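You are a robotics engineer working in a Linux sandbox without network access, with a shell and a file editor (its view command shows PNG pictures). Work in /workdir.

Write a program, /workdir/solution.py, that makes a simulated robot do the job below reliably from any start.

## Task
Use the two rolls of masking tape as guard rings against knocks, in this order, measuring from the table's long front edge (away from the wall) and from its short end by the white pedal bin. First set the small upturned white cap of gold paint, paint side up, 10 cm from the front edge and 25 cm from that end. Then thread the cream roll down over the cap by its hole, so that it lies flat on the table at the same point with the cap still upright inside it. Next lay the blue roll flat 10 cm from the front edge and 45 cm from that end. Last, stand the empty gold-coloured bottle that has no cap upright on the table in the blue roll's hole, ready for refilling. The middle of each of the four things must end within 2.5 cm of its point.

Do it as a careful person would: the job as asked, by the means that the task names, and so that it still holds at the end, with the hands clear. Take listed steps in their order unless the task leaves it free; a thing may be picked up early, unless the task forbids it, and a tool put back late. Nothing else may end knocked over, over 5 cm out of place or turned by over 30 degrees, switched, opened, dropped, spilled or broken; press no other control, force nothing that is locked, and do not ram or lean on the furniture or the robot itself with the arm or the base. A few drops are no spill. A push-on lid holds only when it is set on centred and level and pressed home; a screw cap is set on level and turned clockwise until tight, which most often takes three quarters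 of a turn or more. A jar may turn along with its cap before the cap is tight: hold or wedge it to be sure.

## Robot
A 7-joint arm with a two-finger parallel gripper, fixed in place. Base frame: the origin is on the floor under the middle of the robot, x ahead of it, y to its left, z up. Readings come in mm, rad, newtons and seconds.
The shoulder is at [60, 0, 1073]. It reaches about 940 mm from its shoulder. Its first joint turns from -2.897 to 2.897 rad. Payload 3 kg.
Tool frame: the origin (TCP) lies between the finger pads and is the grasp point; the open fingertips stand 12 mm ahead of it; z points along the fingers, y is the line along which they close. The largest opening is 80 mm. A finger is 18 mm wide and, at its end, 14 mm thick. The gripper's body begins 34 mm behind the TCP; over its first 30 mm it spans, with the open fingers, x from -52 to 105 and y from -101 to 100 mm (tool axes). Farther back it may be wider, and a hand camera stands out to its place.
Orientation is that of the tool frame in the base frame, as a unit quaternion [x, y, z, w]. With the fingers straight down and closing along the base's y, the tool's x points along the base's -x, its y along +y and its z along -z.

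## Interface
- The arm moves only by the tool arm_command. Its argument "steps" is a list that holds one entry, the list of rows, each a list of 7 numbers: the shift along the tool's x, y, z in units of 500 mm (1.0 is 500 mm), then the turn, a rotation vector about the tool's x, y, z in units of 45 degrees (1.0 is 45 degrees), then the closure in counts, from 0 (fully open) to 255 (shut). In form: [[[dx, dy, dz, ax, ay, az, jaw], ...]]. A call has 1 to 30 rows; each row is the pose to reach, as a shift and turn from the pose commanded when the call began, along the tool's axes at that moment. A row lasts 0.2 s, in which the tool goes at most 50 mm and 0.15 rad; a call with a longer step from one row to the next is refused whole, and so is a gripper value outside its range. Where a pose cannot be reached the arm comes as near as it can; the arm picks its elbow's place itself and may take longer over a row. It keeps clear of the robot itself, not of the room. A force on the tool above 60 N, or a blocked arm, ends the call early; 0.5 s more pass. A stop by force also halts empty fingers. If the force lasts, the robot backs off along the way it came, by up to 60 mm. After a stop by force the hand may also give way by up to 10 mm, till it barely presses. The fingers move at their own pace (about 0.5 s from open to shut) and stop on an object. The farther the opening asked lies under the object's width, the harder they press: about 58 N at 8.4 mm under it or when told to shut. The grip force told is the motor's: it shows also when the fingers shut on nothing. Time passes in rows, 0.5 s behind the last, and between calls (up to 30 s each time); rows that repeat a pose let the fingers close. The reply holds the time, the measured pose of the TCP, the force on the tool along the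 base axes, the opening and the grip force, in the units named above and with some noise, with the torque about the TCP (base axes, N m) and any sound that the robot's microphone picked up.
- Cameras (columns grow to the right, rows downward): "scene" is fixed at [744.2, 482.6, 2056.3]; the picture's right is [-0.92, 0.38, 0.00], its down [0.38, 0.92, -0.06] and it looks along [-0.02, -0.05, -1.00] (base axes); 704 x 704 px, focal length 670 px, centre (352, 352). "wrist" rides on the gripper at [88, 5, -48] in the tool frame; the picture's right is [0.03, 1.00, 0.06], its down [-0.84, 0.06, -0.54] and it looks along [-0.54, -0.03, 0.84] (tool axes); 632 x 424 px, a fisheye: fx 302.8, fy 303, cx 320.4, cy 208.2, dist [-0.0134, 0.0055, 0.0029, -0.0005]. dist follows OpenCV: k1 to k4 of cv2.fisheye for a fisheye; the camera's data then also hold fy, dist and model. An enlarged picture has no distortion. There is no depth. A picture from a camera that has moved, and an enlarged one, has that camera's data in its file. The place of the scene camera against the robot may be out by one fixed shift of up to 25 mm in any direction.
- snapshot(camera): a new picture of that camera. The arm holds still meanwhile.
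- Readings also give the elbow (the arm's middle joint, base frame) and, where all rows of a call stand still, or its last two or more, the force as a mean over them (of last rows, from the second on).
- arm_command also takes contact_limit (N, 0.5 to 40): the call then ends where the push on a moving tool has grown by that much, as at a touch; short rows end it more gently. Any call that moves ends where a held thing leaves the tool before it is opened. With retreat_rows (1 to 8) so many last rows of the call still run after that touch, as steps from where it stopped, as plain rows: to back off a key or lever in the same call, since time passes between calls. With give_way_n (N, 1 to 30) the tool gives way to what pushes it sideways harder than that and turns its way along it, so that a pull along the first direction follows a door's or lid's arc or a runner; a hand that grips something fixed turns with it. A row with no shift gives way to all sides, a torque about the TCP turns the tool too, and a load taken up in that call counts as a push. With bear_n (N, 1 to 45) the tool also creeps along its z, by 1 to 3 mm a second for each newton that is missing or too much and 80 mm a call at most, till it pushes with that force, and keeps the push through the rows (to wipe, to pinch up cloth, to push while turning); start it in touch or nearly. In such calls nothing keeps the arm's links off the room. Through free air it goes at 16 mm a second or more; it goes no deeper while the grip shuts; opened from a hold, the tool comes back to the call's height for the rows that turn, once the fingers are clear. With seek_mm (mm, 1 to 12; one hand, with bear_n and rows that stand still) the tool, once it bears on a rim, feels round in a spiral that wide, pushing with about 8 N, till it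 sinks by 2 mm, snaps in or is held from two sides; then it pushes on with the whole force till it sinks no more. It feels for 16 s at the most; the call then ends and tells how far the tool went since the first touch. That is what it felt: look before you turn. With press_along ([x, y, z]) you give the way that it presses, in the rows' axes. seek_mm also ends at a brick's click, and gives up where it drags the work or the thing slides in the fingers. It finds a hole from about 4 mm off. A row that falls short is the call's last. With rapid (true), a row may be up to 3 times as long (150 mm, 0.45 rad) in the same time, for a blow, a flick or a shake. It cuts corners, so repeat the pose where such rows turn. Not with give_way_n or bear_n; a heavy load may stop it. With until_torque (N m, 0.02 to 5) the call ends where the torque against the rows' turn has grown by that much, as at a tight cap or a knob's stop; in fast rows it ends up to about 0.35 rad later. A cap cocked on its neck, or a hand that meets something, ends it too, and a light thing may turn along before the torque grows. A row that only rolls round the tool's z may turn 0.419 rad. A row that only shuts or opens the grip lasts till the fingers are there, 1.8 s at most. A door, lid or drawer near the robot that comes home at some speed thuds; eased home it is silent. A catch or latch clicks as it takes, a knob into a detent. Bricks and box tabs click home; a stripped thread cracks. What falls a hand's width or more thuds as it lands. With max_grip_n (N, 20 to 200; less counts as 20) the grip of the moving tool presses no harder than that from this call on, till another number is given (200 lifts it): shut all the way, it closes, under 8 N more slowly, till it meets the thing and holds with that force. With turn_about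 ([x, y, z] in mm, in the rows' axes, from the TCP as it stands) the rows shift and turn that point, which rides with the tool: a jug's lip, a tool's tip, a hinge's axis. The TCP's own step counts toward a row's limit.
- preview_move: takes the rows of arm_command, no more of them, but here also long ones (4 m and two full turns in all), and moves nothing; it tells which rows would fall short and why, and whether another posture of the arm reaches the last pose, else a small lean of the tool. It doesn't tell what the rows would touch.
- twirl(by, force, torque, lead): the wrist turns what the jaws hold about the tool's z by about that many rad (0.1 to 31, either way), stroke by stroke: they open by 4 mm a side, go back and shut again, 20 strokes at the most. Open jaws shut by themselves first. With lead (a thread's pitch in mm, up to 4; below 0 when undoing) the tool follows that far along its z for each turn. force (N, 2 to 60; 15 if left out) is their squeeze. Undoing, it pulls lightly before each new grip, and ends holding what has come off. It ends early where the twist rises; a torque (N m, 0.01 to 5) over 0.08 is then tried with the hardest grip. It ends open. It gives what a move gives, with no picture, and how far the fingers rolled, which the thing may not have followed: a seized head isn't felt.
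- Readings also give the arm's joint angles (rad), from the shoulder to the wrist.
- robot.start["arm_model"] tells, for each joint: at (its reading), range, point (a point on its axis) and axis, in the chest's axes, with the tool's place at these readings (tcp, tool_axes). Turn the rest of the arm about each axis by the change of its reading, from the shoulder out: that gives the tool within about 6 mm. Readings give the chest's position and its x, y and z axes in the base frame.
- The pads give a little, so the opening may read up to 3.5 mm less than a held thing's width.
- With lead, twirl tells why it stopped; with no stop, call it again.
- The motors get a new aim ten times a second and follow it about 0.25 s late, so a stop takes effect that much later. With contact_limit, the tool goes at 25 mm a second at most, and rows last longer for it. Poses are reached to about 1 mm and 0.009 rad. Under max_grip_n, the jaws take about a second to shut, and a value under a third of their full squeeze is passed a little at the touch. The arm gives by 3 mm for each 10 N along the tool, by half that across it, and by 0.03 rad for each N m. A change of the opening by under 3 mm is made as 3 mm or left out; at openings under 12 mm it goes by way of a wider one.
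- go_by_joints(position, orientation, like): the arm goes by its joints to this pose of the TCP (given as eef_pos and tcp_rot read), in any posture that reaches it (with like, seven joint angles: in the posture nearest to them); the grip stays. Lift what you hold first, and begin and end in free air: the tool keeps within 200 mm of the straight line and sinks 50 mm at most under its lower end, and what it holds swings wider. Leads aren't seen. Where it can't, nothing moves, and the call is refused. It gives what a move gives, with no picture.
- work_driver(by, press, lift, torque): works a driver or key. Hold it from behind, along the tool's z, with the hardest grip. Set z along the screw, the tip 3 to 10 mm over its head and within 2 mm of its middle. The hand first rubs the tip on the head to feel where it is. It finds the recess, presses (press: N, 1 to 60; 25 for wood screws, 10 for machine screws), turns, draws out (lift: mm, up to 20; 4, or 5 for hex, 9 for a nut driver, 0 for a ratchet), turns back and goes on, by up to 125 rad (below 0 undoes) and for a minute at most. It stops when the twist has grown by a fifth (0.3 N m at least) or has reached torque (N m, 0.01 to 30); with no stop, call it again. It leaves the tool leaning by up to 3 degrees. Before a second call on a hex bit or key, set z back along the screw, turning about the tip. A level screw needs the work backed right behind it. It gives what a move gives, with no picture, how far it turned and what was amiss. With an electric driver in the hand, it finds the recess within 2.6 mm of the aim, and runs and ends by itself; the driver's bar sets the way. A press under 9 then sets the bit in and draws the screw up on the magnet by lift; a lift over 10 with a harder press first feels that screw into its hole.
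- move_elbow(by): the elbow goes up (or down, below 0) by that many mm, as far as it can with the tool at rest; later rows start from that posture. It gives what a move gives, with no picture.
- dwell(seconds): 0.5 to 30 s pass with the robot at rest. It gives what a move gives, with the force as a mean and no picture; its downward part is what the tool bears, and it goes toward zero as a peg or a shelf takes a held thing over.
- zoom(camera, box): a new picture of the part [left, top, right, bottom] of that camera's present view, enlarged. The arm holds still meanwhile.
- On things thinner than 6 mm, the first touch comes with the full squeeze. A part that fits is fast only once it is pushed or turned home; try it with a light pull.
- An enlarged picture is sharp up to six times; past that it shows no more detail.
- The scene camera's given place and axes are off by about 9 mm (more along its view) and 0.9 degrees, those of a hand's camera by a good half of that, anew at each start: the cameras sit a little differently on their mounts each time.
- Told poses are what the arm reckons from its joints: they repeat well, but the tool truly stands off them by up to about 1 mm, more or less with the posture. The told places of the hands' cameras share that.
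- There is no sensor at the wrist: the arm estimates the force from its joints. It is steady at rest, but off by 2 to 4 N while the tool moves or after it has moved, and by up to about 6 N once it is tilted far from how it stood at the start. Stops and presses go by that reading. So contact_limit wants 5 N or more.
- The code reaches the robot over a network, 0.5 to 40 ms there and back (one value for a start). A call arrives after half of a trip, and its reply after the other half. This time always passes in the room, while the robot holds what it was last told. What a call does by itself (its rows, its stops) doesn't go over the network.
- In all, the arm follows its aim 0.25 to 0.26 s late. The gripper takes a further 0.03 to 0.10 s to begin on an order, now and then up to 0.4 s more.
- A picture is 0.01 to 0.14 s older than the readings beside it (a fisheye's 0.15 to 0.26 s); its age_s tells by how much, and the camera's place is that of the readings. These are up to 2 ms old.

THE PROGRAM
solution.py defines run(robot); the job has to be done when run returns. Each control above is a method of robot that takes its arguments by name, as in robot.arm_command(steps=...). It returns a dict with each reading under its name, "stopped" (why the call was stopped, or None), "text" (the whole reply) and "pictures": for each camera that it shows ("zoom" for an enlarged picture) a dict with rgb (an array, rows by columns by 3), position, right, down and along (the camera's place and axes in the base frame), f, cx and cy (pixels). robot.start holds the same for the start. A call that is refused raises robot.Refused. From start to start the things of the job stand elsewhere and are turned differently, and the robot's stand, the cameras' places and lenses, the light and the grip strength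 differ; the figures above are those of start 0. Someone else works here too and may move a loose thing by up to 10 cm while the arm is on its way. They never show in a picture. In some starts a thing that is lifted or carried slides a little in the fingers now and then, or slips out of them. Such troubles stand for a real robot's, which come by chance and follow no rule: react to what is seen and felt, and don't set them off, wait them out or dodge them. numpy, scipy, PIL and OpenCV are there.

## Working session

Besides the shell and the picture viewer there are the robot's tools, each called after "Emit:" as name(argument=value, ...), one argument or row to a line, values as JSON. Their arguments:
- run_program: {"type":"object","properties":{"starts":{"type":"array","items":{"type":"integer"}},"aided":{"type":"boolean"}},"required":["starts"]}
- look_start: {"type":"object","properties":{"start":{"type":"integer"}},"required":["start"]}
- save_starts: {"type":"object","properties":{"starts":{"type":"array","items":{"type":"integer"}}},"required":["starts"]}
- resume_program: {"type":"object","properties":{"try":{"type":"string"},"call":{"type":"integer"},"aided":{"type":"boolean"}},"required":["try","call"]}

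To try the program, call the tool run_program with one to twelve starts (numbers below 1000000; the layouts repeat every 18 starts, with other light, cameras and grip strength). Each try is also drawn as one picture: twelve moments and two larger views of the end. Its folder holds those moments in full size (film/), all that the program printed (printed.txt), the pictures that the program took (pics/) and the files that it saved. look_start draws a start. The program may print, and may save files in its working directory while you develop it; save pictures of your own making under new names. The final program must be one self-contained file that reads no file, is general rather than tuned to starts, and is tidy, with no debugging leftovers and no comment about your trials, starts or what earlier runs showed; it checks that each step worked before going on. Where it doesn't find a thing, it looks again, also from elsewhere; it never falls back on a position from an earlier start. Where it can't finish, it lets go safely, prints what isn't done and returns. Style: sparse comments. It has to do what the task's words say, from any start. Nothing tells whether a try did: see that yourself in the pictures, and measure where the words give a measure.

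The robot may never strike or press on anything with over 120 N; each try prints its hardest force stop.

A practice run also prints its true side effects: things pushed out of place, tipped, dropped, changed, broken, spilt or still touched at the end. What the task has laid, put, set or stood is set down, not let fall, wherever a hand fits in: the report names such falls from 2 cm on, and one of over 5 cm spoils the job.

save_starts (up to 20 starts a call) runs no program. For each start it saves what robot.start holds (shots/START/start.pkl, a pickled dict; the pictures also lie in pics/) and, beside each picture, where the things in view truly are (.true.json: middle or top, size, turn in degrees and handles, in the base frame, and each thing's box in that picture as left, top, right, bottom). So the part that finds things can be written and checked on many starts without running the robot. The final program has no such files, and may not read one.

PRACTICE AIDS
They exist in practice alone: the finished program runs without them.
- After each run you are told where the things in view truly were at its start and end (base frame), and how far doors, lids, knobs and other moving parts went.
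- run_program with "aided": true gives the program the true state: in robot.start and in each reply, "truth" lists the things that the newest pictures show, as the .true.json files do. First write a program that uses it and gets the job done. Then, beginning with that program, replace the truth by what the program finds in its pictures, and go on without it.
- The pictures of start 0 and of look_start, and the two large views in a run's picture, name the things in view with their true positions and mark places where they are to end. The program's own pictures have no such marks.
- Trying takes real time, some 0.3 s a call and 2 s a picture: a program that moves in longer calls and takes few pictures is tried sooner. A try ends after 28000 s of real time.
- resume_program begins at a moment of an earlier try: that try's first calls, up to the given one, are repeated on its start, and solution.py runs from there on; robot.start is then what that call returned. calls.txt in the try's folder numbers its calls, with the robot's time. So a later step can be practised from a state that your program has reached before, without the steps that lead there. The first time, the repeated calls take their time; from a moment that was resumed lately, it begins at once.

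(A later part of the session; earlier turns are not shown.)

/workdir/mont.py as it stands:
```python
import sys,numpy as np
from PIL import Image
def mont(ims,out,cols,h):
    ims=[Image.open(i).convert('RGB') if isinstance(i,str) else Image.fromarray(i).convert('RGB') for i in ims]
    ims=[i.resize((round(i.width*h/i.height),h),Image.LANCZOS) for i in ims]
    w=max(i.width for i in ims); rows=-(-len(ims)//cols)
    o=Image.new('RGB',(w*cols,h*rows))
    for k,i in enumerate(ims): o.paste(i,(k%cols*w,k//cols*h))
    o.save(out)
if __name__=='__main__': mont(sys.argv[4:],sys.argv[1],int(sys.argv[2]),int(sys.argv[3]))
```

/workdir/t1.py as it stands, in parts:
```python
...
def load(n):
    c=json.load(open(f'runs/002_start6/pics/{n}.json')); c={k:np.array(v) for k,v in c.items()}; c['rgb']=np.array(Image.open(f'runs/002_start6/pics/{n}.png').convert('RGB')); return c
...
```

Emit:
run_program(
  starts=[18,19,20,23,26,28],
  aided=true,
)

```text
start 18: the program ran to its end; ended at 35 s after 20 calls; force stops 0; side effects: none; picture: runs/003_start18/film.png
truly, at the start (base frame, mm): upturned cap of gold paint middle [448.0, 531.0, 767.0], turned -178.0 degrees; bare front strip top [855.0, 471.0, 758.0], turned 3.0 degrees; masking tape middle [296.0, 513.0, 771.0], turned 91.0 degrees; masking tape middle [738.0, 466.0, 771.0], turned -120.0 degrees; empty uncapped paint bottle middle [613.0, 551.0, 806.0], turned 102.0 degrees; wooden stir stick middle [236.0, 601.0, 759.0], turned 17.0 degrees; stubby yellow brush middle [223.0, 678.0, 764.0], turned -5.0 degrees; fine black brush middle [233.0, 716.0, 761.0], turned 2.0 degrees
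truly, at the end (base frame, mm): upturned cap of gold paint middle [448.0, 531.0, 767.0], turned -178.0 degrees; bare front strip top [855.0, 471.0, 758.0], turned 3.0 degrees; masking tape middle [296.0, 513.0, 771.0], turned 91.0 degrees; masking tape middle [738.0, 466.0, 771.0], turned -120.0 degrees; empty uncapped paint bottle middle [613.0, 551.0, 806.0], turned 102.0 degrees; turntable plate middle [468.0, 703.0, 801.0], turned to 0.0 degrees (shut 0.0, open 360.0); white mixing cup middle [647.0, 699.0, 774.0], turned -11.0 degrees; turntable stand middle [468.0, 703.0, 775.0], turned 5.0 degrees; gold paint bottle cap middle [597.0, 847.0, 850.0], turned 56.0 degrees; black timer case middle [796.0, 738.0, 804.0], turned -36.0 degrees; gold paint bottle middle [597.0, 847.0, 806.0], turned 56.0 degrees; rinse jar middle [502.0, 863.0, 803.0], turned 2.0 degrees; blue mixing cup middle [369.0, 802.0, 774.0], turned -42.0 degrees; wooden stir stick middle [236.0, 601.0, 759.0], turned 17.0 degrees
truly, parts that move: turntable plate turns from 0 (shut) to 360 (open) degrees: 0 at the start, 0 to 0 on the way, 0 at the end

start 19: the program ran to its end; ended at 35 s after 20 calls; force stops 0; side effects: none; picture: runs/003_start19/film.png
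truly, at the start (base frame, mm): upturned cap of gold paint middle [356.0, 548.0, 766.0], turned -144.0 degrees; bare front strip top [781.0, 441.0, 756.0], turned 3.0 degrees; masking tape middle [81.0, 472.0, 769.0], turned 78.0 degrees; masking tape middle [477.0, 419.0, 769.0], turned -171.0 degrees; empty uncapped paint bottle middle [689.0, 533.0, 804.0], turned -21.0 degrees
truly, at the end (base frame, mm): upturned cap of gold paint middle [356.0, 548.0, 766.0], turned -144.0 degrees; bare front strip top [781.0, 441.0, 756.0], turned 3.0 degrees; masking tape middle [81.0, 472.0, 769.0], turned 78.0 degrees; masking tape middle [477.0, 419.0, 769.0], turned -171.0 degrees; empty uncapped paint bottle middle [689.0, 533.0, 804.0], turned -21.0 degrees; turntable plate middle [388.0, 665.0, 799.0], turned to 0.0 degrees (shut 0.0, open 360.0); white mixing cup middle [580.0, 650.0, 773.0], turned 21.0 degrees; gold paint bottle cap middle [521.0, 796.0, 848.0], turned 43.0 degrees; gold paint bottle middle [521.0, 796.0, 804.0], turned 43.0 degrees; black timer case middle [721.0, 709.0, 803.0], turned -36.0 degrees; rinse jar middle [446.0, 826.0, 801.0], turned 56.0 degrees; blue mixing cup middle [355.0, 814.0, 773.0], turned 23.0 degrees; stubby yellow brush middle [168.0, 633.0, 762.0], turned 18.0 degrees
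truly, parts that move: turntable plate turns from 0 (shut) to 360 (open) degrees: 0 at the start, 0 to 0 on the way, 0 at the end

start 20: the program ran to its end; ended at 35 s after 20 calls; force stops 0; side effects: none; picture: runs/003_start20/film.png
truly, at the start (base frame, mm): upturned cap of gold paint middle [488.0, 476.0, 764.0], turned 91.0 degrees; bare front strip top [883.0, 408.0, 755.0], turned 2.0 degrees; masking tape middle [138.0, 451.0, 768.0], turned -82.0 degrees; masking tape middle [674.0, 392.0, 768.0], turned -67.0 degrees; empty uncapped paint bottle middle [601.0, 501.0, 803.0], turned 23.0 degrees; stubby yellow brush middle [251.0, 590.0, 761.0], turned 21.0 degrees; wooden stir stick middle [200.0, 584.0, 756.0], turned -33.0 degrees; turntable plate middle [497.0, 632.0, 798.0], turned to -0.0 degrees (shut 0.0, open 360.0); fine black brush middle [269.0, 659.0, 758.0], turned -10.0 degrees; turntable stand middle [497.0, 632.0, 772.0], turned 24.0 degrees; wide red brush middle [241.0, 710.0, 760.0], turned 5.0 degrees; blue mixing cup middle [446.0, 772.0, 771.0], turned -21.0 degrees
truly, at the end (base frame, mm): upturned cap of gold paint middle [488.0, 476.0, 764.0], turned 91.0 degrees; bare front strip top [883.0, 408.0, 755.0], turned 2.0 degrees; masking tape middle [138.0, 451.0, 768.0], turned -82.0 degrees; masking tape middle [674.0, 392.0, 768.0], turned -67.0 degrees; empty uncapped paint bottle middle [601.0, 501.0, 803.0], turned 23.0 degrees; white mixing cup middle [670.0, 613.0, 771.0], turned -43.0 degrees; turntable plate middle [497.0, 632.0, 798.0], turned to -0.0 degrees (shut 0.0, open 360.0); turntable stand middle [497.0, 632.0, 772.0], turned 24.0 degrees; gold paint bottle cap middle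 [639.0, 776.0, 847.0], turned 48.0 degrees; black timer case middle [828.0, 676.0, 801.0], turned -37.0 degrees; gold paint bottle middle [639.0, 776.0, 803.0], turned 48.0 degrees; rinse jar middle [557.0, 787.0, 800.0], turned 0.0 degrees; blue mixing cup middle [446.0, 772.0, 771.0], turned -21.0 degrees; stubby yellow brush middle [251.0, 590.0, 761.0], turned 21.0 degrees
truly, parts that move: turntable plate turns from 0 (shut) to 360 (open) degrees: -0 at the start, -0 to -0 on the way, -0 at the end

start 23: the program ran to its end; ended at 34 s after 20 calls; force stops 0; side effects: none; picture: runs/003_start23/film.png
truly, at the start (base frame, mm): upturned cap of gold paint middle [620.0, 351.0, 767.0], turned -44.0 degrees; bare front strip top [903.0, 419.0, 758.0], turned -2.0 degrees; masking tape middle [270.0, 502.0, 771.0], turned -162.0 degrees; masking tape middle [834.0, 435.0, 771.0], turned -63.0 degrees; empty uncapped paint bottle middle [567.0, 542.0, 806.0], turned 23.0 degrees
truly, at the end (base frame, mm): upturned cap of gold paint middle [620.0, 351.0, 767.0], turned -44.0 degrees; bare front strip top [903.0, 419.0, 758.0], turned -2.0 degrees; masking tape middle [270.0, 502.0, 771.0], turned -162.0 degrees; masking tape middle [834.0, 435.0, 771.0], turned -63.0 degrees; empty uncapped paint bottle middle [567.0, 542.0, 806.0], turned 23.0 degrees; turntable plate middle [532.0, 668.0, 800.0], turned to 0.0 degrees (shut 0.0, open 360.0); turntable stand middle [532.0, 668.0, 775.0], turned 38.0 degrees; white mixing cup middle [699.0, 691.0, 774.0], turned 31.0 degrees; gold paint bottle cap middle [681.0, 811.0, 850.0], turned 64.0 degrees; black timer case middle [866.0, 691.0, 805.0], turned -41.0 degrees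; gold paint bottle middle [681.0, 811.0, 806.0], turned 64.0 degrees; blue mixing cup middle [462.0, 788.0, 774.0], turned 26.0 degrees; wooden stir stick middle [298.0, 602.0, 759.0], turned -21.0 degrees
truly, parts that move: turntable plate turns from 0 (shut) to 360 (open) degrees: 0 at the start, 0 to 0 on the way, 0 at the end

start 26: the program ran to its end; ended at 34 s after 20 calls; force stops 0; side effects: none; picture: runs/003_start26/film.png
truly, at the start (base frame, mm): upturned cap of gold paint middle [750.0, -138.0, 777.0], turned 132.0 degrees; bare front strip top [900.0, -413.0, 767.0], turned -51.0 degrees; masking tape middle [559.0, 177.0, 780.0], turned 60.0 degrees; masking tape middle [865.0, -239.0, 780.0], turned -160.0 degrees; empty uncapped paint bottle middle [754.0, -67.0, 815.0], turned -45.0 degrees
truly, at the end (base frame, mm): upturned cap of gold paint middle [750.0, -138.0, 777.0], turned 132.0 degrees; bare front strip top [900.0, -413.0, 767.0], turned -51.0 degrees; masking tape middle [559.0, 177.0, 780.0], turned 60.0 degrees; masking tape middle [865.0, -239.0, 780.0], turned -160.0 degrees; empty uncapped paint bottle middle [754.0, -67.0, 815.0], turned -45.0 degrees; turntable plate middle [864.0, 32.0, 810.0], turned to -0.0 degrees (shut 0.0, open 360.0); turntable stand middle [864.0, 32.0, 784.0], turned -29.0 degrees; white mixing cup middle [996.0, -70.0, 784.0], turned -81.0 degrees; gold paint bottle cap middle [1041.0, 2.0, 859.0], turned -55.0 degrees; gold paint bottle middle [1041.0, 2.0, 815.0], turned -55.0 degrees; black timer case middle [1083.0, -209.0, 811.0], turned -91.0 degrees; wooden stir stick middle [647.0, 134.0, 768.0], turned -100.0 degrees; stubby yellow brush middle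 [717.0, 176.0, 774.0], turned -72.0 degrees
truly, parts that move: turntable plate turns from 0 (shut) to 360 (open) degrees: -0 at the start, -0 to -0 on the way, -0 at the end

start 28: the program ran to its end; ended at 35 s after 20 calls; force stops 0; side effects: none; picture: runs/003_start28/film.png
truly, at the start (base frame, mm): upturned cap of gold paint middle [448.0, 471.0, 779.0], turned -141.0 degrees; bare front strip top [760.0, 451.0, 769.0], turned 6.0 degrees; masking tape middle [56.0, 448.0, 782.0], turned 35.0 degrees; masking tape middle [598.0, 500.0, 782.0], turned 52.0 degrees; empty uncapped paint bottle middle [601.0, 355.0, 817.0], turned -125.0 degrees; wooden stir stick middle [142.0, 518.0, 770.0], turned -18.0 degrees; stubby yellow brush middle [140.0, 603.0, 776.0], turned -19.0 degrees; turntable plate middle [359.0, 645.0, 812.0], turned to -0.0 degrees (shut 0.0, open 360.0); turntable stand middle [359.0, 645.0, 786.0], turned -51.0 degrees; fine black brush middle [81.0, 662.0, 772.0], turned 15.0 degrees; wide red brush middle [96.0, 722.0, 774.0], turned 20.0 degrees
truly, at the end (base frame, mm): upturned cap of gold paint middle [448.0, 471.0, 779.0], turned -141.0 degrees; bare front strip top [760.0, 451.0, 769.0], turned 6.0 degrees; masking tape middle [56.0, 448.0, 782.0], turned 35.0 degrees; masking tape middle [598.0, 500.0, 782.0], turned 52.0 degrees; empty uncapped paint bottle middle [601.0, 355.0, 817.0], turned -125.0 degrees; white mixing cup middle [532.0, 645.0, 786.0], turned 66.0 degrees; turntable plate middle [359.0, 645.0, 812.0], turned to -0.0 degrees (shut 0.0, open 360.0); turntable stand middle [359.0, 645.0, 786.0], turned -51.0 degrees; gold paint bottle cap middle [490.0, 800.0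, 861.0], turned -31.0 degrees; gold paint bottle middle [490.0, 800.0, 817.0], turned -31.0 degrees; black timer case middle [686.0, 715.0, 816.0], turned -33.0 degrees; rinse jar middle [372.0, 793.0, 814.0], turned -14.0 degrees; wooden stir stick middle [142.0, 518.0, 770.0], turned -18.0 degrees; stubby yellow brush middle [140.0, 603.0, 776.0], turned -19.0 degrees; blue mixing cup middle [283.0, 822.0, 786.0], turned -11.0 degrees
truly, parts that move: turntable plate turns from 0 (shut) to 360 (open) degrees: -0 at the start, -0 to -0 on the way, -0 at the end
```

```bash
cd /workdir; ls runs/003_start18; cat runs/003_*/printed.txt; python3 mont.py v/a.png 4 300 $(ls runs/003_start20/pics/*wrist.png | tail -10)
```

```text
calls.txt
film
film.png
pics
printed.txt
solution.py
survey.pkl
```

View /workdir/v/a.png

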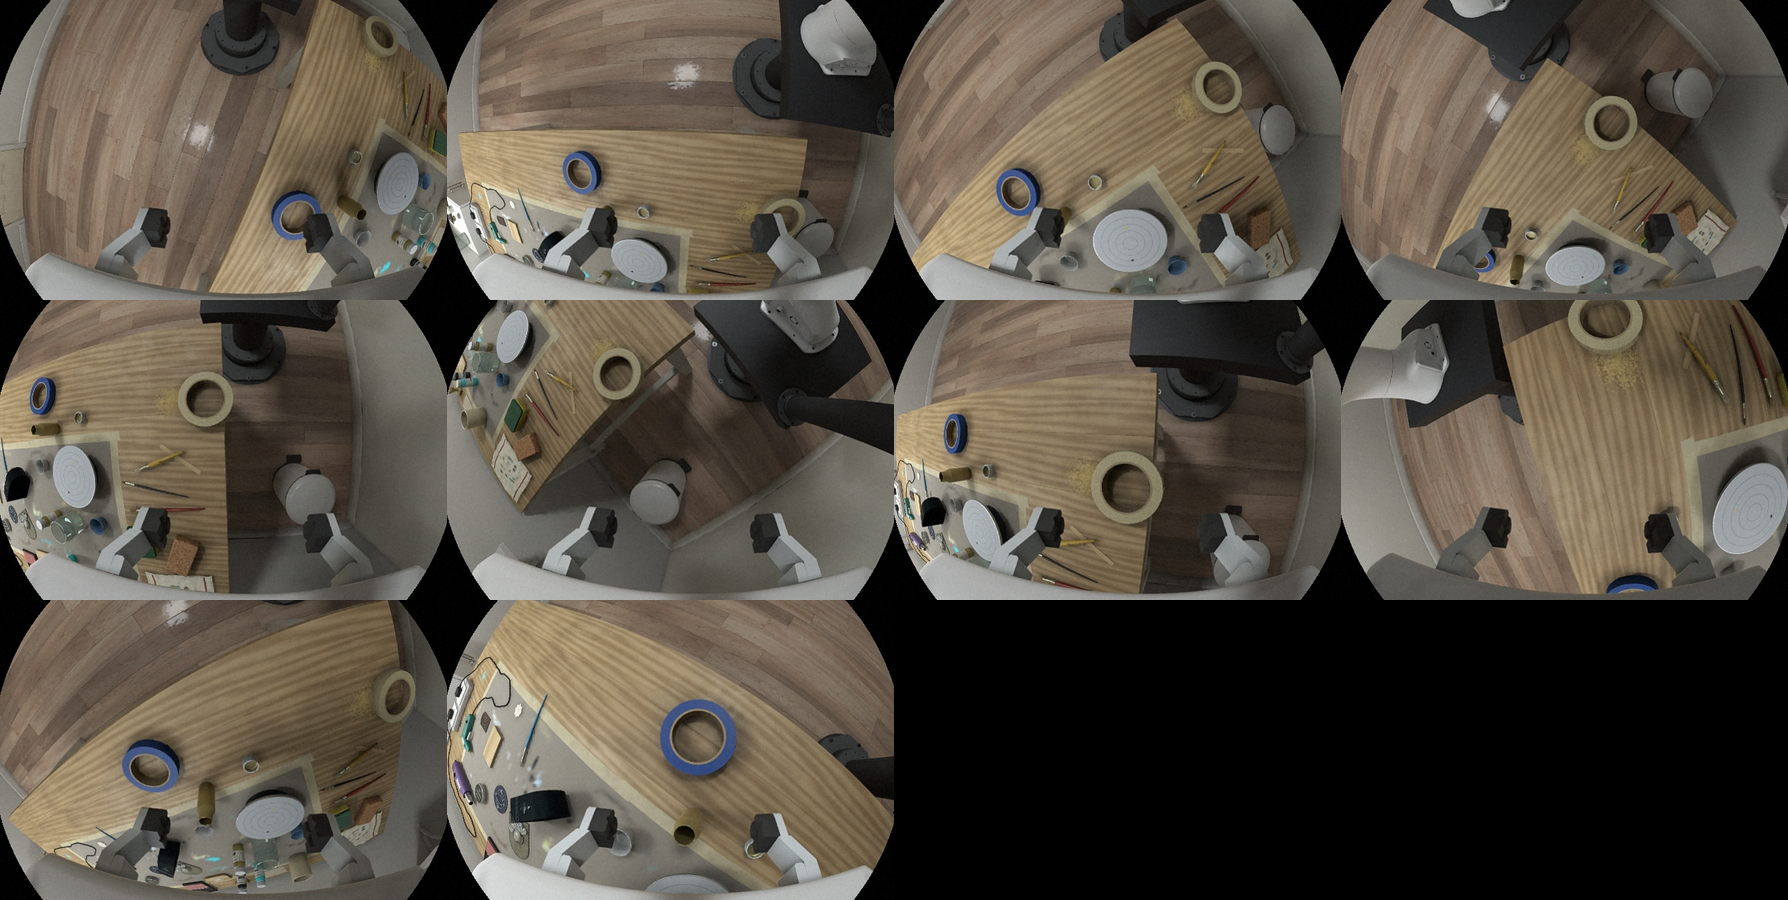

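```bash
cd /workdir; cat > vis.py <<'EOF'
import itertools
import cv2
import numpy as np
from scipy.optimize import least_squares
from scipy.spatial.transform import Rotation as Rot

SHOULDER = np.array([60.0, 0.0, 1073.0])
norm = np.linalg.norm

def unit(angle):
    return np.stack([np.cos(angle), np.sin(angle)], -1)

def at_height(xy, z):
    xy = np.asarray(xy, float)
    return np.concatenate([xy, np.broadcast_to(z, xy.shape[:-1])[..., None]], -1)

def grid(middle, half, step):
    ticks = np.arange(-half, half + step / 2, step)
    return np.stack(np.meshgrid(ticks, ticks), -1) + middle

def blur(image, sigma):
    return cv2.GaussianBlur(np.asarray(image, np.float32), (0, 0), sigma)

class Shot:
    """A picture and its camera. hand is (position, axes, opening) of the tool for a wrist picture."""

    def __init__(self, picture, hand=None):
        self.rgb = np.asarray(picture["rgb"], np.float32)
        self.told = (np.array(picture["position"], float),
                     Rot.from_matrix(np.column_stack([picture[k] for k in ("right", "down", "along")])).as_matrix())
        self.focal = np.array([picture["f"], picture.get("fy", picture["f"])], float)
        self.middle = np.array([picture["cx"], picture["cy"]], float) - 0.5
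        self.dist = np.array(picture["dist"], float) if picture.get("model") == "fisheye" else None
        self.hand = hand
        self.remount(np.zeros(6))
        self.clear = self._clear_pixels()

    def remount(self, error):
        position, axes = self.told
        self.eye = position + axes @ error[:3]
        self.axes = axes @ Rot.from_rotvec(error[3:]).as_matrix()

    def _bend(self, angle):
        return 1 + np.polyval([*self.dist[::-1], 0], angle ** 2)

    def project(self, points):
        local = (points - self.eye) @ self.axes
        side, depth = local[..., :2], local[..., 2:]
        if self.dist is None:
            return side / np.maximum(depth, 1e-3) * self.focal + self.middle
        radius = np.maximum(np.hypot(side[..., :1], side[..., 1:]), 1e-9)
        angle = np.arctan2(radius, depth)
        return side * (angle * self._bend(np.minimum(angle, 1.3)) / radius) * self.focal + self.middle

    def local_rays(self, pixels):
        side = (pixels - self.middle) / self.focal
        radius = np.maximum(norm(side, axis=-1, keepdims=True), 1e-9)
        angle = np.arctan(radius)
        if self.dist is not None:
            for _ in range(4):
                angle = radius / self._bend(angle)
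        return np.concatenate([side / radius * np.sin(angle), np.cos(angle)], -1)

    def rays(self, pixels):
        return self.local_rays(pixels) @ self.axes.T

    def _clear_pixels(self):
        rows, cols = self.rgb.shape[:2]
        if self.hand is None:
            return np.ones((rows, cols), np.float32)
        position, axes, opening = self.hand
        local = self.local_rays(np.stack(np.meshgrid(np.arange(cols), np.arange(rows)), -1))
        rays, eye = local @ self.axes.T @ axes, (self.eye - position) @ axes
        hidden = (local[..., 2] < np.cos(0.8)) & (blur(self.rgb.max(-1), 1) < 10)
        hidden = cv2.dilate(hidden.astype(np.uint8), np.ones((11, 11))) > 0
        for x in (-13, 0, 13):
            hit = eye + rays * ((x - eye[0]) / np.minimum(rays[..., :1], -1e-6))
            out = np.abs(hit[..., 1]) - opening / 2
            hidden |= (hit[..., 2] < 20) & (out > -9) & (out < 25 + np.clip(-hit[..., 2], 0, 12))
            hidden |= hit[..., 2] < -24
        return (~hidden).astype(np.float32)

    def sample(self, points):
        """Colours at a 2-D array of points, and whether each is in clear view."""
        pixels = self.project(points).astype(np.float32)
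        return (cv2.remap(self.rgb, pixels, None, cv2.INTER_LINEAR, borderMode=cv2.BORDER_REPLICATE),
                cv2.remap(self.clear, pixels, None, cv2.INTER_LINEAR) > 0.99)


def features(shot, z):
    plane = at_height(grid(shot.eye[:2], 500, 1.4), z)
    rgb, seen = shot.sample(plane)
    grey = np.log(rgb.mean(-1) + 10)
    grey = np.clip(128 + 130 * (grey - blur(grey, 25)), 0, 255).astype(np.uint8)
    marks, codes = cv2.SIFT_create(1500, contrastThreshold=0.02).detectAndCompute(
        grey, cv2.erode(seen.astype(np.uint8), np.ones((9, 9))))
    xy = plane[0, 0, :2] + 1.4 * np.array([m.pt for m in marks]).reshape(-1, 2)
    return shot.local_rays(shot.project(at_height(xy, z))), codes


def calibrate(shots, z_guess):
    """The hand camera's mounting error and the table's height, from marks seen in several shots."""
    found = [features(s, z_guess) for s in shots]
    index, local = [], []
    for i, j in itertools.combinations(range(len(shots)), 2):
        for a, b in cv2.BFMatcher().knnMatch(found[i][1], found[j][1], k=2):
            if a.distance < 0.75 * b.distance:
                index.append((i, j))
                local.append((found[i][0][a.queryIdx], found[j][0][a.trainIdx]))
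    index, local = np.array(index), np.array(local)
    places = np.array([s.told[0] for s in shots])[index]
    axes = np.array([s.told[1] for s in shots])[index]

    def meet(error):
        eyes = places + axes @ error[:3]
        rays = np.einsum("nkij,nkj->nki", axes, local @ Rot.from_rotvec(error[3:]).as_matrix().T)
        base, normal = eyes[:, 1] - eyes[:, 0], np.cross(rays[:, 0], rays[:, 1])
        size = norm(normal, axis=1)
        depth = np.sum(np.cross(base, rays[:, 1]) * normal, 1) / size ** 2
        lever = np.hypot(norm(np.cross(base, rays[:, 0]), axis=1), norm(np.cross(base, rays[:, 1]), axis=1))
        return np.sum(base * normal, 1) / lever, eyes[:, 0] + rays[:, 0] * depth[:, None]

    spread = np.array([5, 5, 5, 0.01, 0.01, 0.01])
    error = np.zeros(6)
    for gate in (0.05, 0.015, 0.006):
        miss, points = meet(error)
        good = (np.abs(miss) < gate) & (points[:, 2] > -200) & (points[:, 2] < z_guess + 150)
        error = least_squares(lambda e: np.r_[meet(e)[0][good] / gate * 4, e / spread], error,
                              loss="soft_l1", x_scale=spread).x
    miss, points = meet(error)
    heights = points[np.abs(miss) < 0.003, 2]
    levels = z_guess + np.arange(-40, 41)
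    count = np.array([np.sum(np.abs(heights - z) < 3) for z in levels])
    z = levels[np.argmax(count)]
    DBG.update(n=good.sum(), rms=np.median(np.abs(miss[good])), cnt=count.max(), floor=np.median(heights[np.abs(heights)<60]),pts=points[np.abs(miss) < 0.003])
    return error, np.median(heights[np.abs(heights - z) < 4])
DBG={}
EOF
cat > t2.py <<'EOF'
from vis import *
import pickle,glob,time
from mont import mont
np.set_printoptions(precision=2,suppress=True,linewidth=150)
ims=[]
for f in sorted(glob.glob('runs/003*/survey.pkl')):
    D=pickle.load(open(f,'rb')); t=time.time()
    S=[Shot(v['pic'],(v['p'],v['R'],v['opening'])) for v in D['views']]
    zt=[t for t in D['start']['truth'] if 'strip' in t['name']][0]['top'][2]
    for s in (S[:6],S):
        e,z=calibrate(s,760); print(f[5:16],e[:3],np.degrees(e[3:]),'z err %.1f'%(z-zt),DBG['n'],'%.4f'%DBG['rms'],DBG['cnt'],'%.1f'%(z-DBG['floor']),'%.1f'%(time.time()-t))
    for s in S: s.remount(e)
    P=at_height(grid(np.mean([s.eye[:2] for s in S],0)+[50,50],550,2.5),z)
    R=[s.sample(P) for s in S[:6]]; w=np.array([r[1] for r in R]).astype('f4'); c=np.array([r[0] for r in R])
    m=(c*w[...,None]).sum(0)/np.maximum(w.sum(0),1)[...,None]
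    g=np.log(c.mean(-1)+10); b=np.array([blur(a,.8)-blur(a,3) for a in g]); b=np.array([a/np.sqrt(blur(a*a,4)+1e-5) for a in b])*w
    ncc=blur(b.sum(0)**2-(b*b).sum(0),3)/np.maximum(blur((b*b).sum(0)*(w.sum(0)-1),3),.3)
    ims+=[m.astype('u1')[::-1],np.clip(ncc*255,0,255).astype('u1')[::-1]]
mont(ims,'v/a.png',4,400)
EOF
python3 t2.py
```

```text
003_start18 [-1.01  7.28  3.22] [-0.02 -0.32 -0.66] z err -3.0 764 0.0009 386 763.3 1.6
003_start18 [-1.13  6.5  -1.24] [-0.21 -0.27 -0.73] z err 0.9 1719 0.0011 788 769.1 3.4
003_start19 [-6.49  1.26 -2.29] [ 0.    0.15 -0.3 ] z err 1.2 549 0.0010 231 755.7 1.6
003_start19 [-5.74  1.21 -0.69] [ 0.06  0.1  -0.32] z err -0.1 1307 0.0011 555 756.1 3.3
003_start20 [ -2.63   3.16 -10.28] [ 0.43 -0.16 -0.13] z err -0.8 453 0.0013 171 749.9 1.5
003_start20 [ -3.39   0.62 -11.64] [ 0.17 -0.11 -0.12] z err 0.7 1029 0.0013 360 759.1 3.5
003_start23 [-5.46 -0.38  8.18] [ 0.4   0.84 -0.14] z err -3.5 660 0.0010 252 758.0 1.5
003_start23 [-5.99 -1.55  5.08] [ 0.26  0.87 -0.13] z err -0.7 1459 0.0011 566 763.7 3.5
003_start26 [-2.73  0.27  0.34] [-0.43  0.22  0.19] z err 2.0 776 0.0010 347 761.4 1.7
003_start26 [-2.52 -1.59  1.5 ] [-0.5   0.23  0.19] z err 1.0 1877 0.0011 803 760.8 4.1
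003_start28 [ 2.86 -0.47  4.1 ] [-0.38  0.07  0.24] z err -3.0 610 0.0008 285 759.8 1.6
003_start28 [ 2.67 -1.35  1.9 ] [-0.45  0.1   0.22] z err -0.7 1403 0.0010 638 761.9 3.7
```

View /workdir/v/a.png

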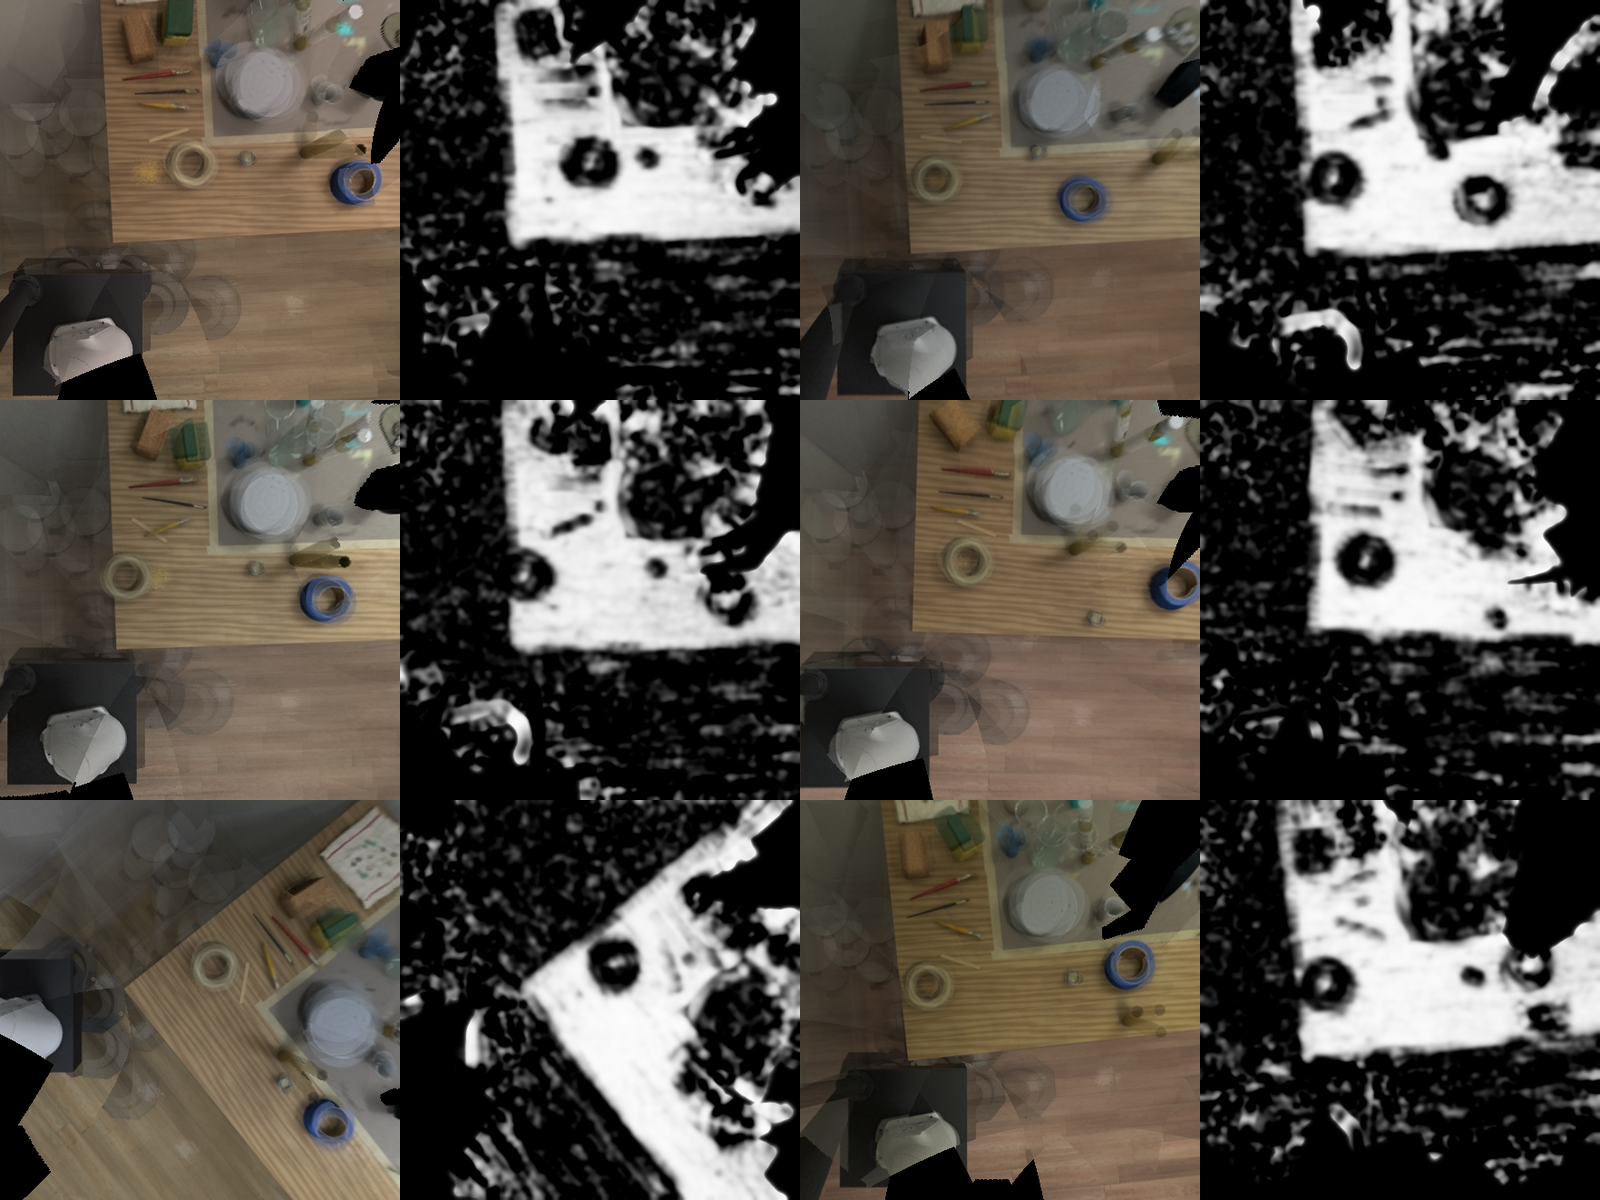

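```bash
cd /workdir; cat >> vis.py <<'EOF'


def tones(rgb):
    """Log brightness and two log colour ratios: edges in these don't depend on the light."""
    r, g, b = np.moveaxis(np.log(rgb + 8), -1, 0)
    return np.stack([(r + g + b) / 3, 1.5 * (r - g), 1.0 * (g - b)], -1)


def agreement(shots, points):
    """How well the shots' textures agree at these points (1 on a real surface), and how many see them."""
    total = square = count = 0
    for shot in shots:
        rgb, seen = shot.sample(points)
        grey = np.log(rgb.mean(-1) + 10)
        detail = blur(grey, 0.8) - blur(grey, 2.5)
        detail *= seen / np.sqrt(blur(detail ** 2, 3) + 1e-5)
        total, square, count = total + detail, square + detail ** 2, count + seen
    return blur(total ** 2 - square, 2.5) / np.maximum(blur(square * (count - 1), 2.5), 0.3), count


class Table:
    """u runs along the front edge from the bin's end, v from the front edge towards the wall."""

    def __init__(self, corner, angle, z):
        self.corner, self.angle, self.z = corner, angle, z
        self.axes = unit(np.array([angle, angle + np.pi / 2]))

    def to_base(self, uv):
        return self.corner + np.asarray(uv, float) @ self.axes

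    def from_base(self, xy):
        return (xy - self.corner) @ self.axes.T


def rough_table(shots, z):
    xy = grid(np.mean([s.eye[:2] for s in shots], 0), 700, 2.5)
    level = cv2.morphologyEx((agreement(shots, at_height(xy, z))[0] > 0.55).astype(np.uint8),
                             cv2.MORPH_OPEN, cv2.getStructuringElement(cv2.MORPH_ELLIPSE, (11, 11)))
    count, labels, stats, _ = cv2.connectedComponentsWithStats(level)
    top = xy[labels == 1 + np.argmax(stats[1:, cv2.CC_STAT_AREA])][::3]
    angles = np.radians(np.arange(360))
    along = top @ unit(angles).T
    edge = np.percentile(along, 1, axis=0)
    length = np.sum(along < edge + 12, axis=0) - 0.01 * len(top)
    corners = edge[:, None] * unit(angles) + np.roll(edge, -90)[:, None] * unit(angles + np.pi / 2)
    filled = np.array([np.sum(norm(top - c, axis=1) < 100) for c in corners])
    score = length * np.roll(length, -90) * filled * (norm(corners - SHOULDER[:2], axis=1) < 900)
    best = np.argmax(score)
    return Table(corners[best], angles[best], z)


def sharpen_table(table, shots, z):
    offsets = np.arange(-40, 41.0)
    turns = np.radians(np.arange(-2.5, 2.51, 0.05))
    fits = []
    for axis, length in ((0, 800), (1, 500)):
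        along = np.arange(20, length, 4.0)
        uv = np.stack(np.meshgrid(along, offsets, indexing="ij"), -1)[..., ::1 - 2 * axis]
        total = count = 0
        for shot in shots:
            points = at_height(table.to_base(uv), z)
            rgb, seen = shot.sample(points)
            tone = cv2.GaussianBlur(tones(rgb), (0, 0), sigmaX=1, sigmaY=2)
            weight = cv2.erode(seen.astype(np.uint8), np.ones((7, 9))) / norm(points - shot.eye, axis=-1) ** 2
            total = total + weight * np.tanh(norm(np.gradient(tone, axis=1), axis=-1) / 0.1)
            count = count + weight
        strength = (total / np.maximum(count, 1e-7)).astype(np.float32)
        DBG['str%d'%axis]=strength
        shifts = np.arange(-15, 20, 0.5)
        lever = (along - along.mean()) * (1 - 2 * axis)
        fit = np.array([np.mean([np.interp(shifts + turn * arm, offsets, row) for arm, row in zip(lever, strength)], 0)
                        for turn in turns])
        fits.append((fit, shifts[np.argmax(fit, 1)] - turns * along.mean() * (1 - 2 * axis)))
    best = np.argmax(fits[0][0].max(1) + 0.6 * fits[1][0].max(1))
    DBG['fit']=[f[0][best] for f in fits]; DBG['turn']=[np.degrees(turns[np.argmax(f[0].max(1))]) for f in fits]
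    return Table(table.to_base([fits[1][1][best], fits[0][1][best]]), table.angle + turns[best], z)
EOF
cat > t3.py <<'EOF'
from vis import *
import pickle,glob,time
from mont import mont
np.set_printoptions(precision=2,suppress=True,linewidth=150)
ims=[]; out={}
for f in sorted(glob.glob('runs/003*/survey.pkl')):
    D=pickle.load(open(f,'rb')); t=time.time()
    S=[Shot(v['pic'],(v['p'],v['R'],v['opening'])) for v in D['views']]
    st=[t for t in D['start']['truth'] if 'strip' in t['name']][0]
    e,z=calibrate(S[:6],760)
    for s in S: s.remount(e)
    T=rough_table(S[:6],z); a=T.from_base(np.array(st['top'][:2])); c0=T.corner; a0=T.angle
    e,z=calibrate(S,760)
    for s in S: s.remount(e)
    T=sharpen_table(T,S,z)
    print(f[5:16],a,T.from_base(np.array(st['top'][:2])),T.from_base(c0),'%.2f %.2f'%(np.degrees(a0),np.degrees(T.angle)),st['yaw'],np.array(DBG['turn']),T.to_base([250,100]),T.to_base([450,100]),'%.1f'%(time.time()-t))
    out[f]=(S,T,D['start']['truth'])
    uv=np.stack(np.meshgrid(np.arange(-60,960,3.),np.arange(-40,480,3.)),-1); xy=T.to_base(uv)
    hs=np.arange(0,121,4.); t=time.time()
    A=np.array([(lambda a,c:a*(c>=3))(*agreement(S,at_height(xy,z+h))) for h in hs]); print(time.time()-t)
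    H=hs[A.argmax(0)]; ok=A.max(0)>.55
    col=cv2.applyColorMap((H*2.1).astype('u1'),cv2.COLORMAP_TURBO)[...,::-1]*ok[...,None]
    ims.append(col[::-1].astype('u1'))
pickle.dump(out,open('surv.pkl','wb'))
mont(ims,'v/a.png',3,300)
EOF
python3 t3.py
```

```text
003_start18 [784.91 135.51] [780.89 124.56] [-6.58  4.82] 2.00 3.15 3.0 [1.15 1.15] [326.26 417.31] [525.96 428.3 ] 3.6
1.3283231258392334
003_start19 [783.29 131.37] [780.21 123.75] [-3.64 -4.2 ] 3.00 3.25 3.0 [0.25 0.3 ] [252.99 387.23] [452.67 398.57] 3.3
1.3344285488128662
003_start20 [786.3  134.05] [780.   125.25] [-8.63  5.64] 1.00 2.05 2.0 [1.05 1.1 ] [354.24 363.8 ] [554.12 370.96] 3.4
1.2359304428100586
003_start23 [784.13 125.32] [781.71 124.21] [-3.27  4.37] 358.00 358.40 -2.0 [0.4  0.45] [370.82 409.64] [570.74 404.06] 3.5
1.29386568069458
003_start26 [783.8  132.91] [779.84 124.7 ] [-5.42  0.69] 308.00 308.65 -51.0 [0.6 0.7] [549.79 -14.64] [ 674.7  -170.83] 3.5
1.2883787155151367
003_start28 [778.61 129.4 ] [780.08 123.96] [-0.97 10.21] 5.00 6.15 6.0 [1.15 1.2 ] [235.54 370.39] [434.39 391.82] 3.6
1.3306894302368164
```

View /workdir/v/a.png

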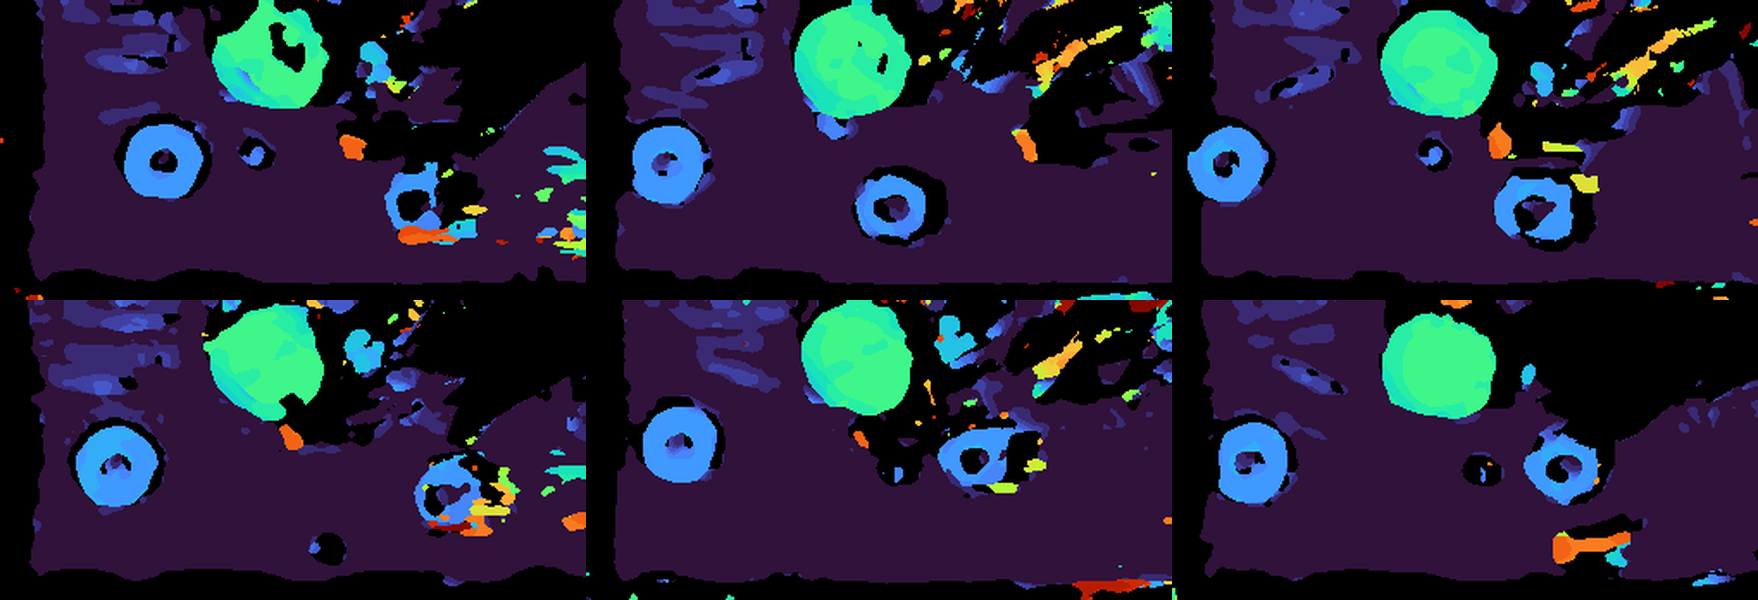

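```bash
cd /workdir; cat > t4.py <<'EOF'
from vis import *
import pickle
from mont import mont
np.set_printoptions(precision=2,suppress=True,linewidth=150)
out=pickle.load(open('surv.pkl','rb'))
def tr(truth):
    r=[t for t in truth if t['name']=='masking tape']
    return dict(cap=[t for t in truth if 'upturned' in t['name']][0],bottle=[t for t in truth if 'empty' in t['name']][0],cream=r[0],blue=r[1])
ims=[]
for f,(S,T,truth) in out.items():
    for k,t in tr(truth).items():
        c=np.array(t['centre'][:2]); z=t['foot_top_z'][1]; half=70 if k in('cream','blue') else 35
        P=at_height(grid(c,half,half/70),z)
        ss=sorted([s for s in S if s.sample(P)[1].mean()>.95],key=lambda s:norm(s.eye-P[70,70]))
        ims+=[ss[0].sample(P)[0].astype('u1'),ss[min(2,len(ss)-1)].sample(P)[0].astype('u1'),np.mean([s.sample(P)[0] for s in ss[:5]],0).astype('u1')]
        rs=np.arange(5,half,.25); Q=at_height(c+rs[:,None,None]*unit(np.linspace(0,6.28,90))[None],z)
        pr=np.mean([tones(s.sample(Q)[0]).mean(1) for s in ss[:3]],0); g=norm(np.gradient(pr,axis=0),axis=1)*4
        pk=[i for i in range(1,len(g)-1) if g[i]>g[i-1] and g[i]>g[i+1] and g[i]>.04]
        print(k,t['size'][1:],[(float(rs[i]),round(float(g[i]),2)) for i in pk])
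mont(ims,'v/a.png',12,141)
EOF
python3 t4.py
```

```text
cap [33.0, 19.0] [(12.5, 0.15), (13.25, 0.15), (17.25, 0.1)]
bottle [37.0, 96.0] [(5.75, 0.06), (9.25, 0.19), (11.0, 0.37)]
cream [114.0, 26.0] [(38.75, 0.3), (58.0, 0.2)]
blue [114.0, 26.0] [(35.75, 0.07), (39.25, 0.16), (42.0, 0.12), (57.5, 0.1), (58.5, 0.1), (62.5, 0.06)]
cap [33.0, 19.0] [(12.5, 0.14), (17.25, 0.08)]
bottle [37.0, 96.0] [(7.75, 0.17), (11.0, 0.31)]
cream [116.0, 26.0] [(38.25, 0.24), (58.5, 0.16)]
blue [116.0, 26.0] [(38.0, 0.21), (43.25, 0.19), (58.0, 0.12), (65.5, 0.04), (66.5, 0.04), (67.25, 0.04)]
cap [33.0, 19.0] [(13.25, 0.17), (16.75, 0.12)]
bottle [37.0, 96.0] [(12.0, 0.43)]
cream [119.0, 26.0] [(28.75, 0.04), (29.25, 0.04), (37.0, 0.05), (39.75, 0.38), (43.25, 0.07), (59.5, 0.23)]
blue [119.0, 26.0] [(39.75, 0.25), (43.75, 0.19), (59.0, 0.11)]
cap [33.0, 19.0] [(12.0, 0.11), (16.5, 0.12)]
bottle [37.0, 96.0] [(11.25, 0.33)]
cream [119.0, 27.0] [(38.25, 0.21), (60.25, 0.12)]
blue [119.0, 27.0] [(35.5, 0.05), (39.5, 0.15), (44.25, 0.15), (58.25, 0.08), (60.25, 0.08)]
cap [33.0, 19.0] [(12.75, 0.13), (16.75, 0.07)]
bottle [37.0, 96.0] [(11.0, 0.32)]
cream [111.0, 25.0] [(37.0, 0.24), (56.25, 0.18)]
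blue [111.0, 25.0] [(33.75, 0.06), (37.5, 0.21), (41.0, 0.14), (56.5, 0.12)]
cap [33.0, 19.0] [(13.25, 0.21), (16.25, 0.23)]
bottle [37.0, 96.0] [(6.25, 0.05), (12.0, 0.67)]
cream [117.0, 26.0] [(16.75, 0.05), (17.75, 0.05), (36.25, 0.05), (39.0, 0.35), (42.5, 0.08), (59.0, 0.25)]
blue [117.0, 26.0] [(38.75, 0.25), (43.5, 0.2), (57.5, 0.12), (59.75, 0.13)]
```

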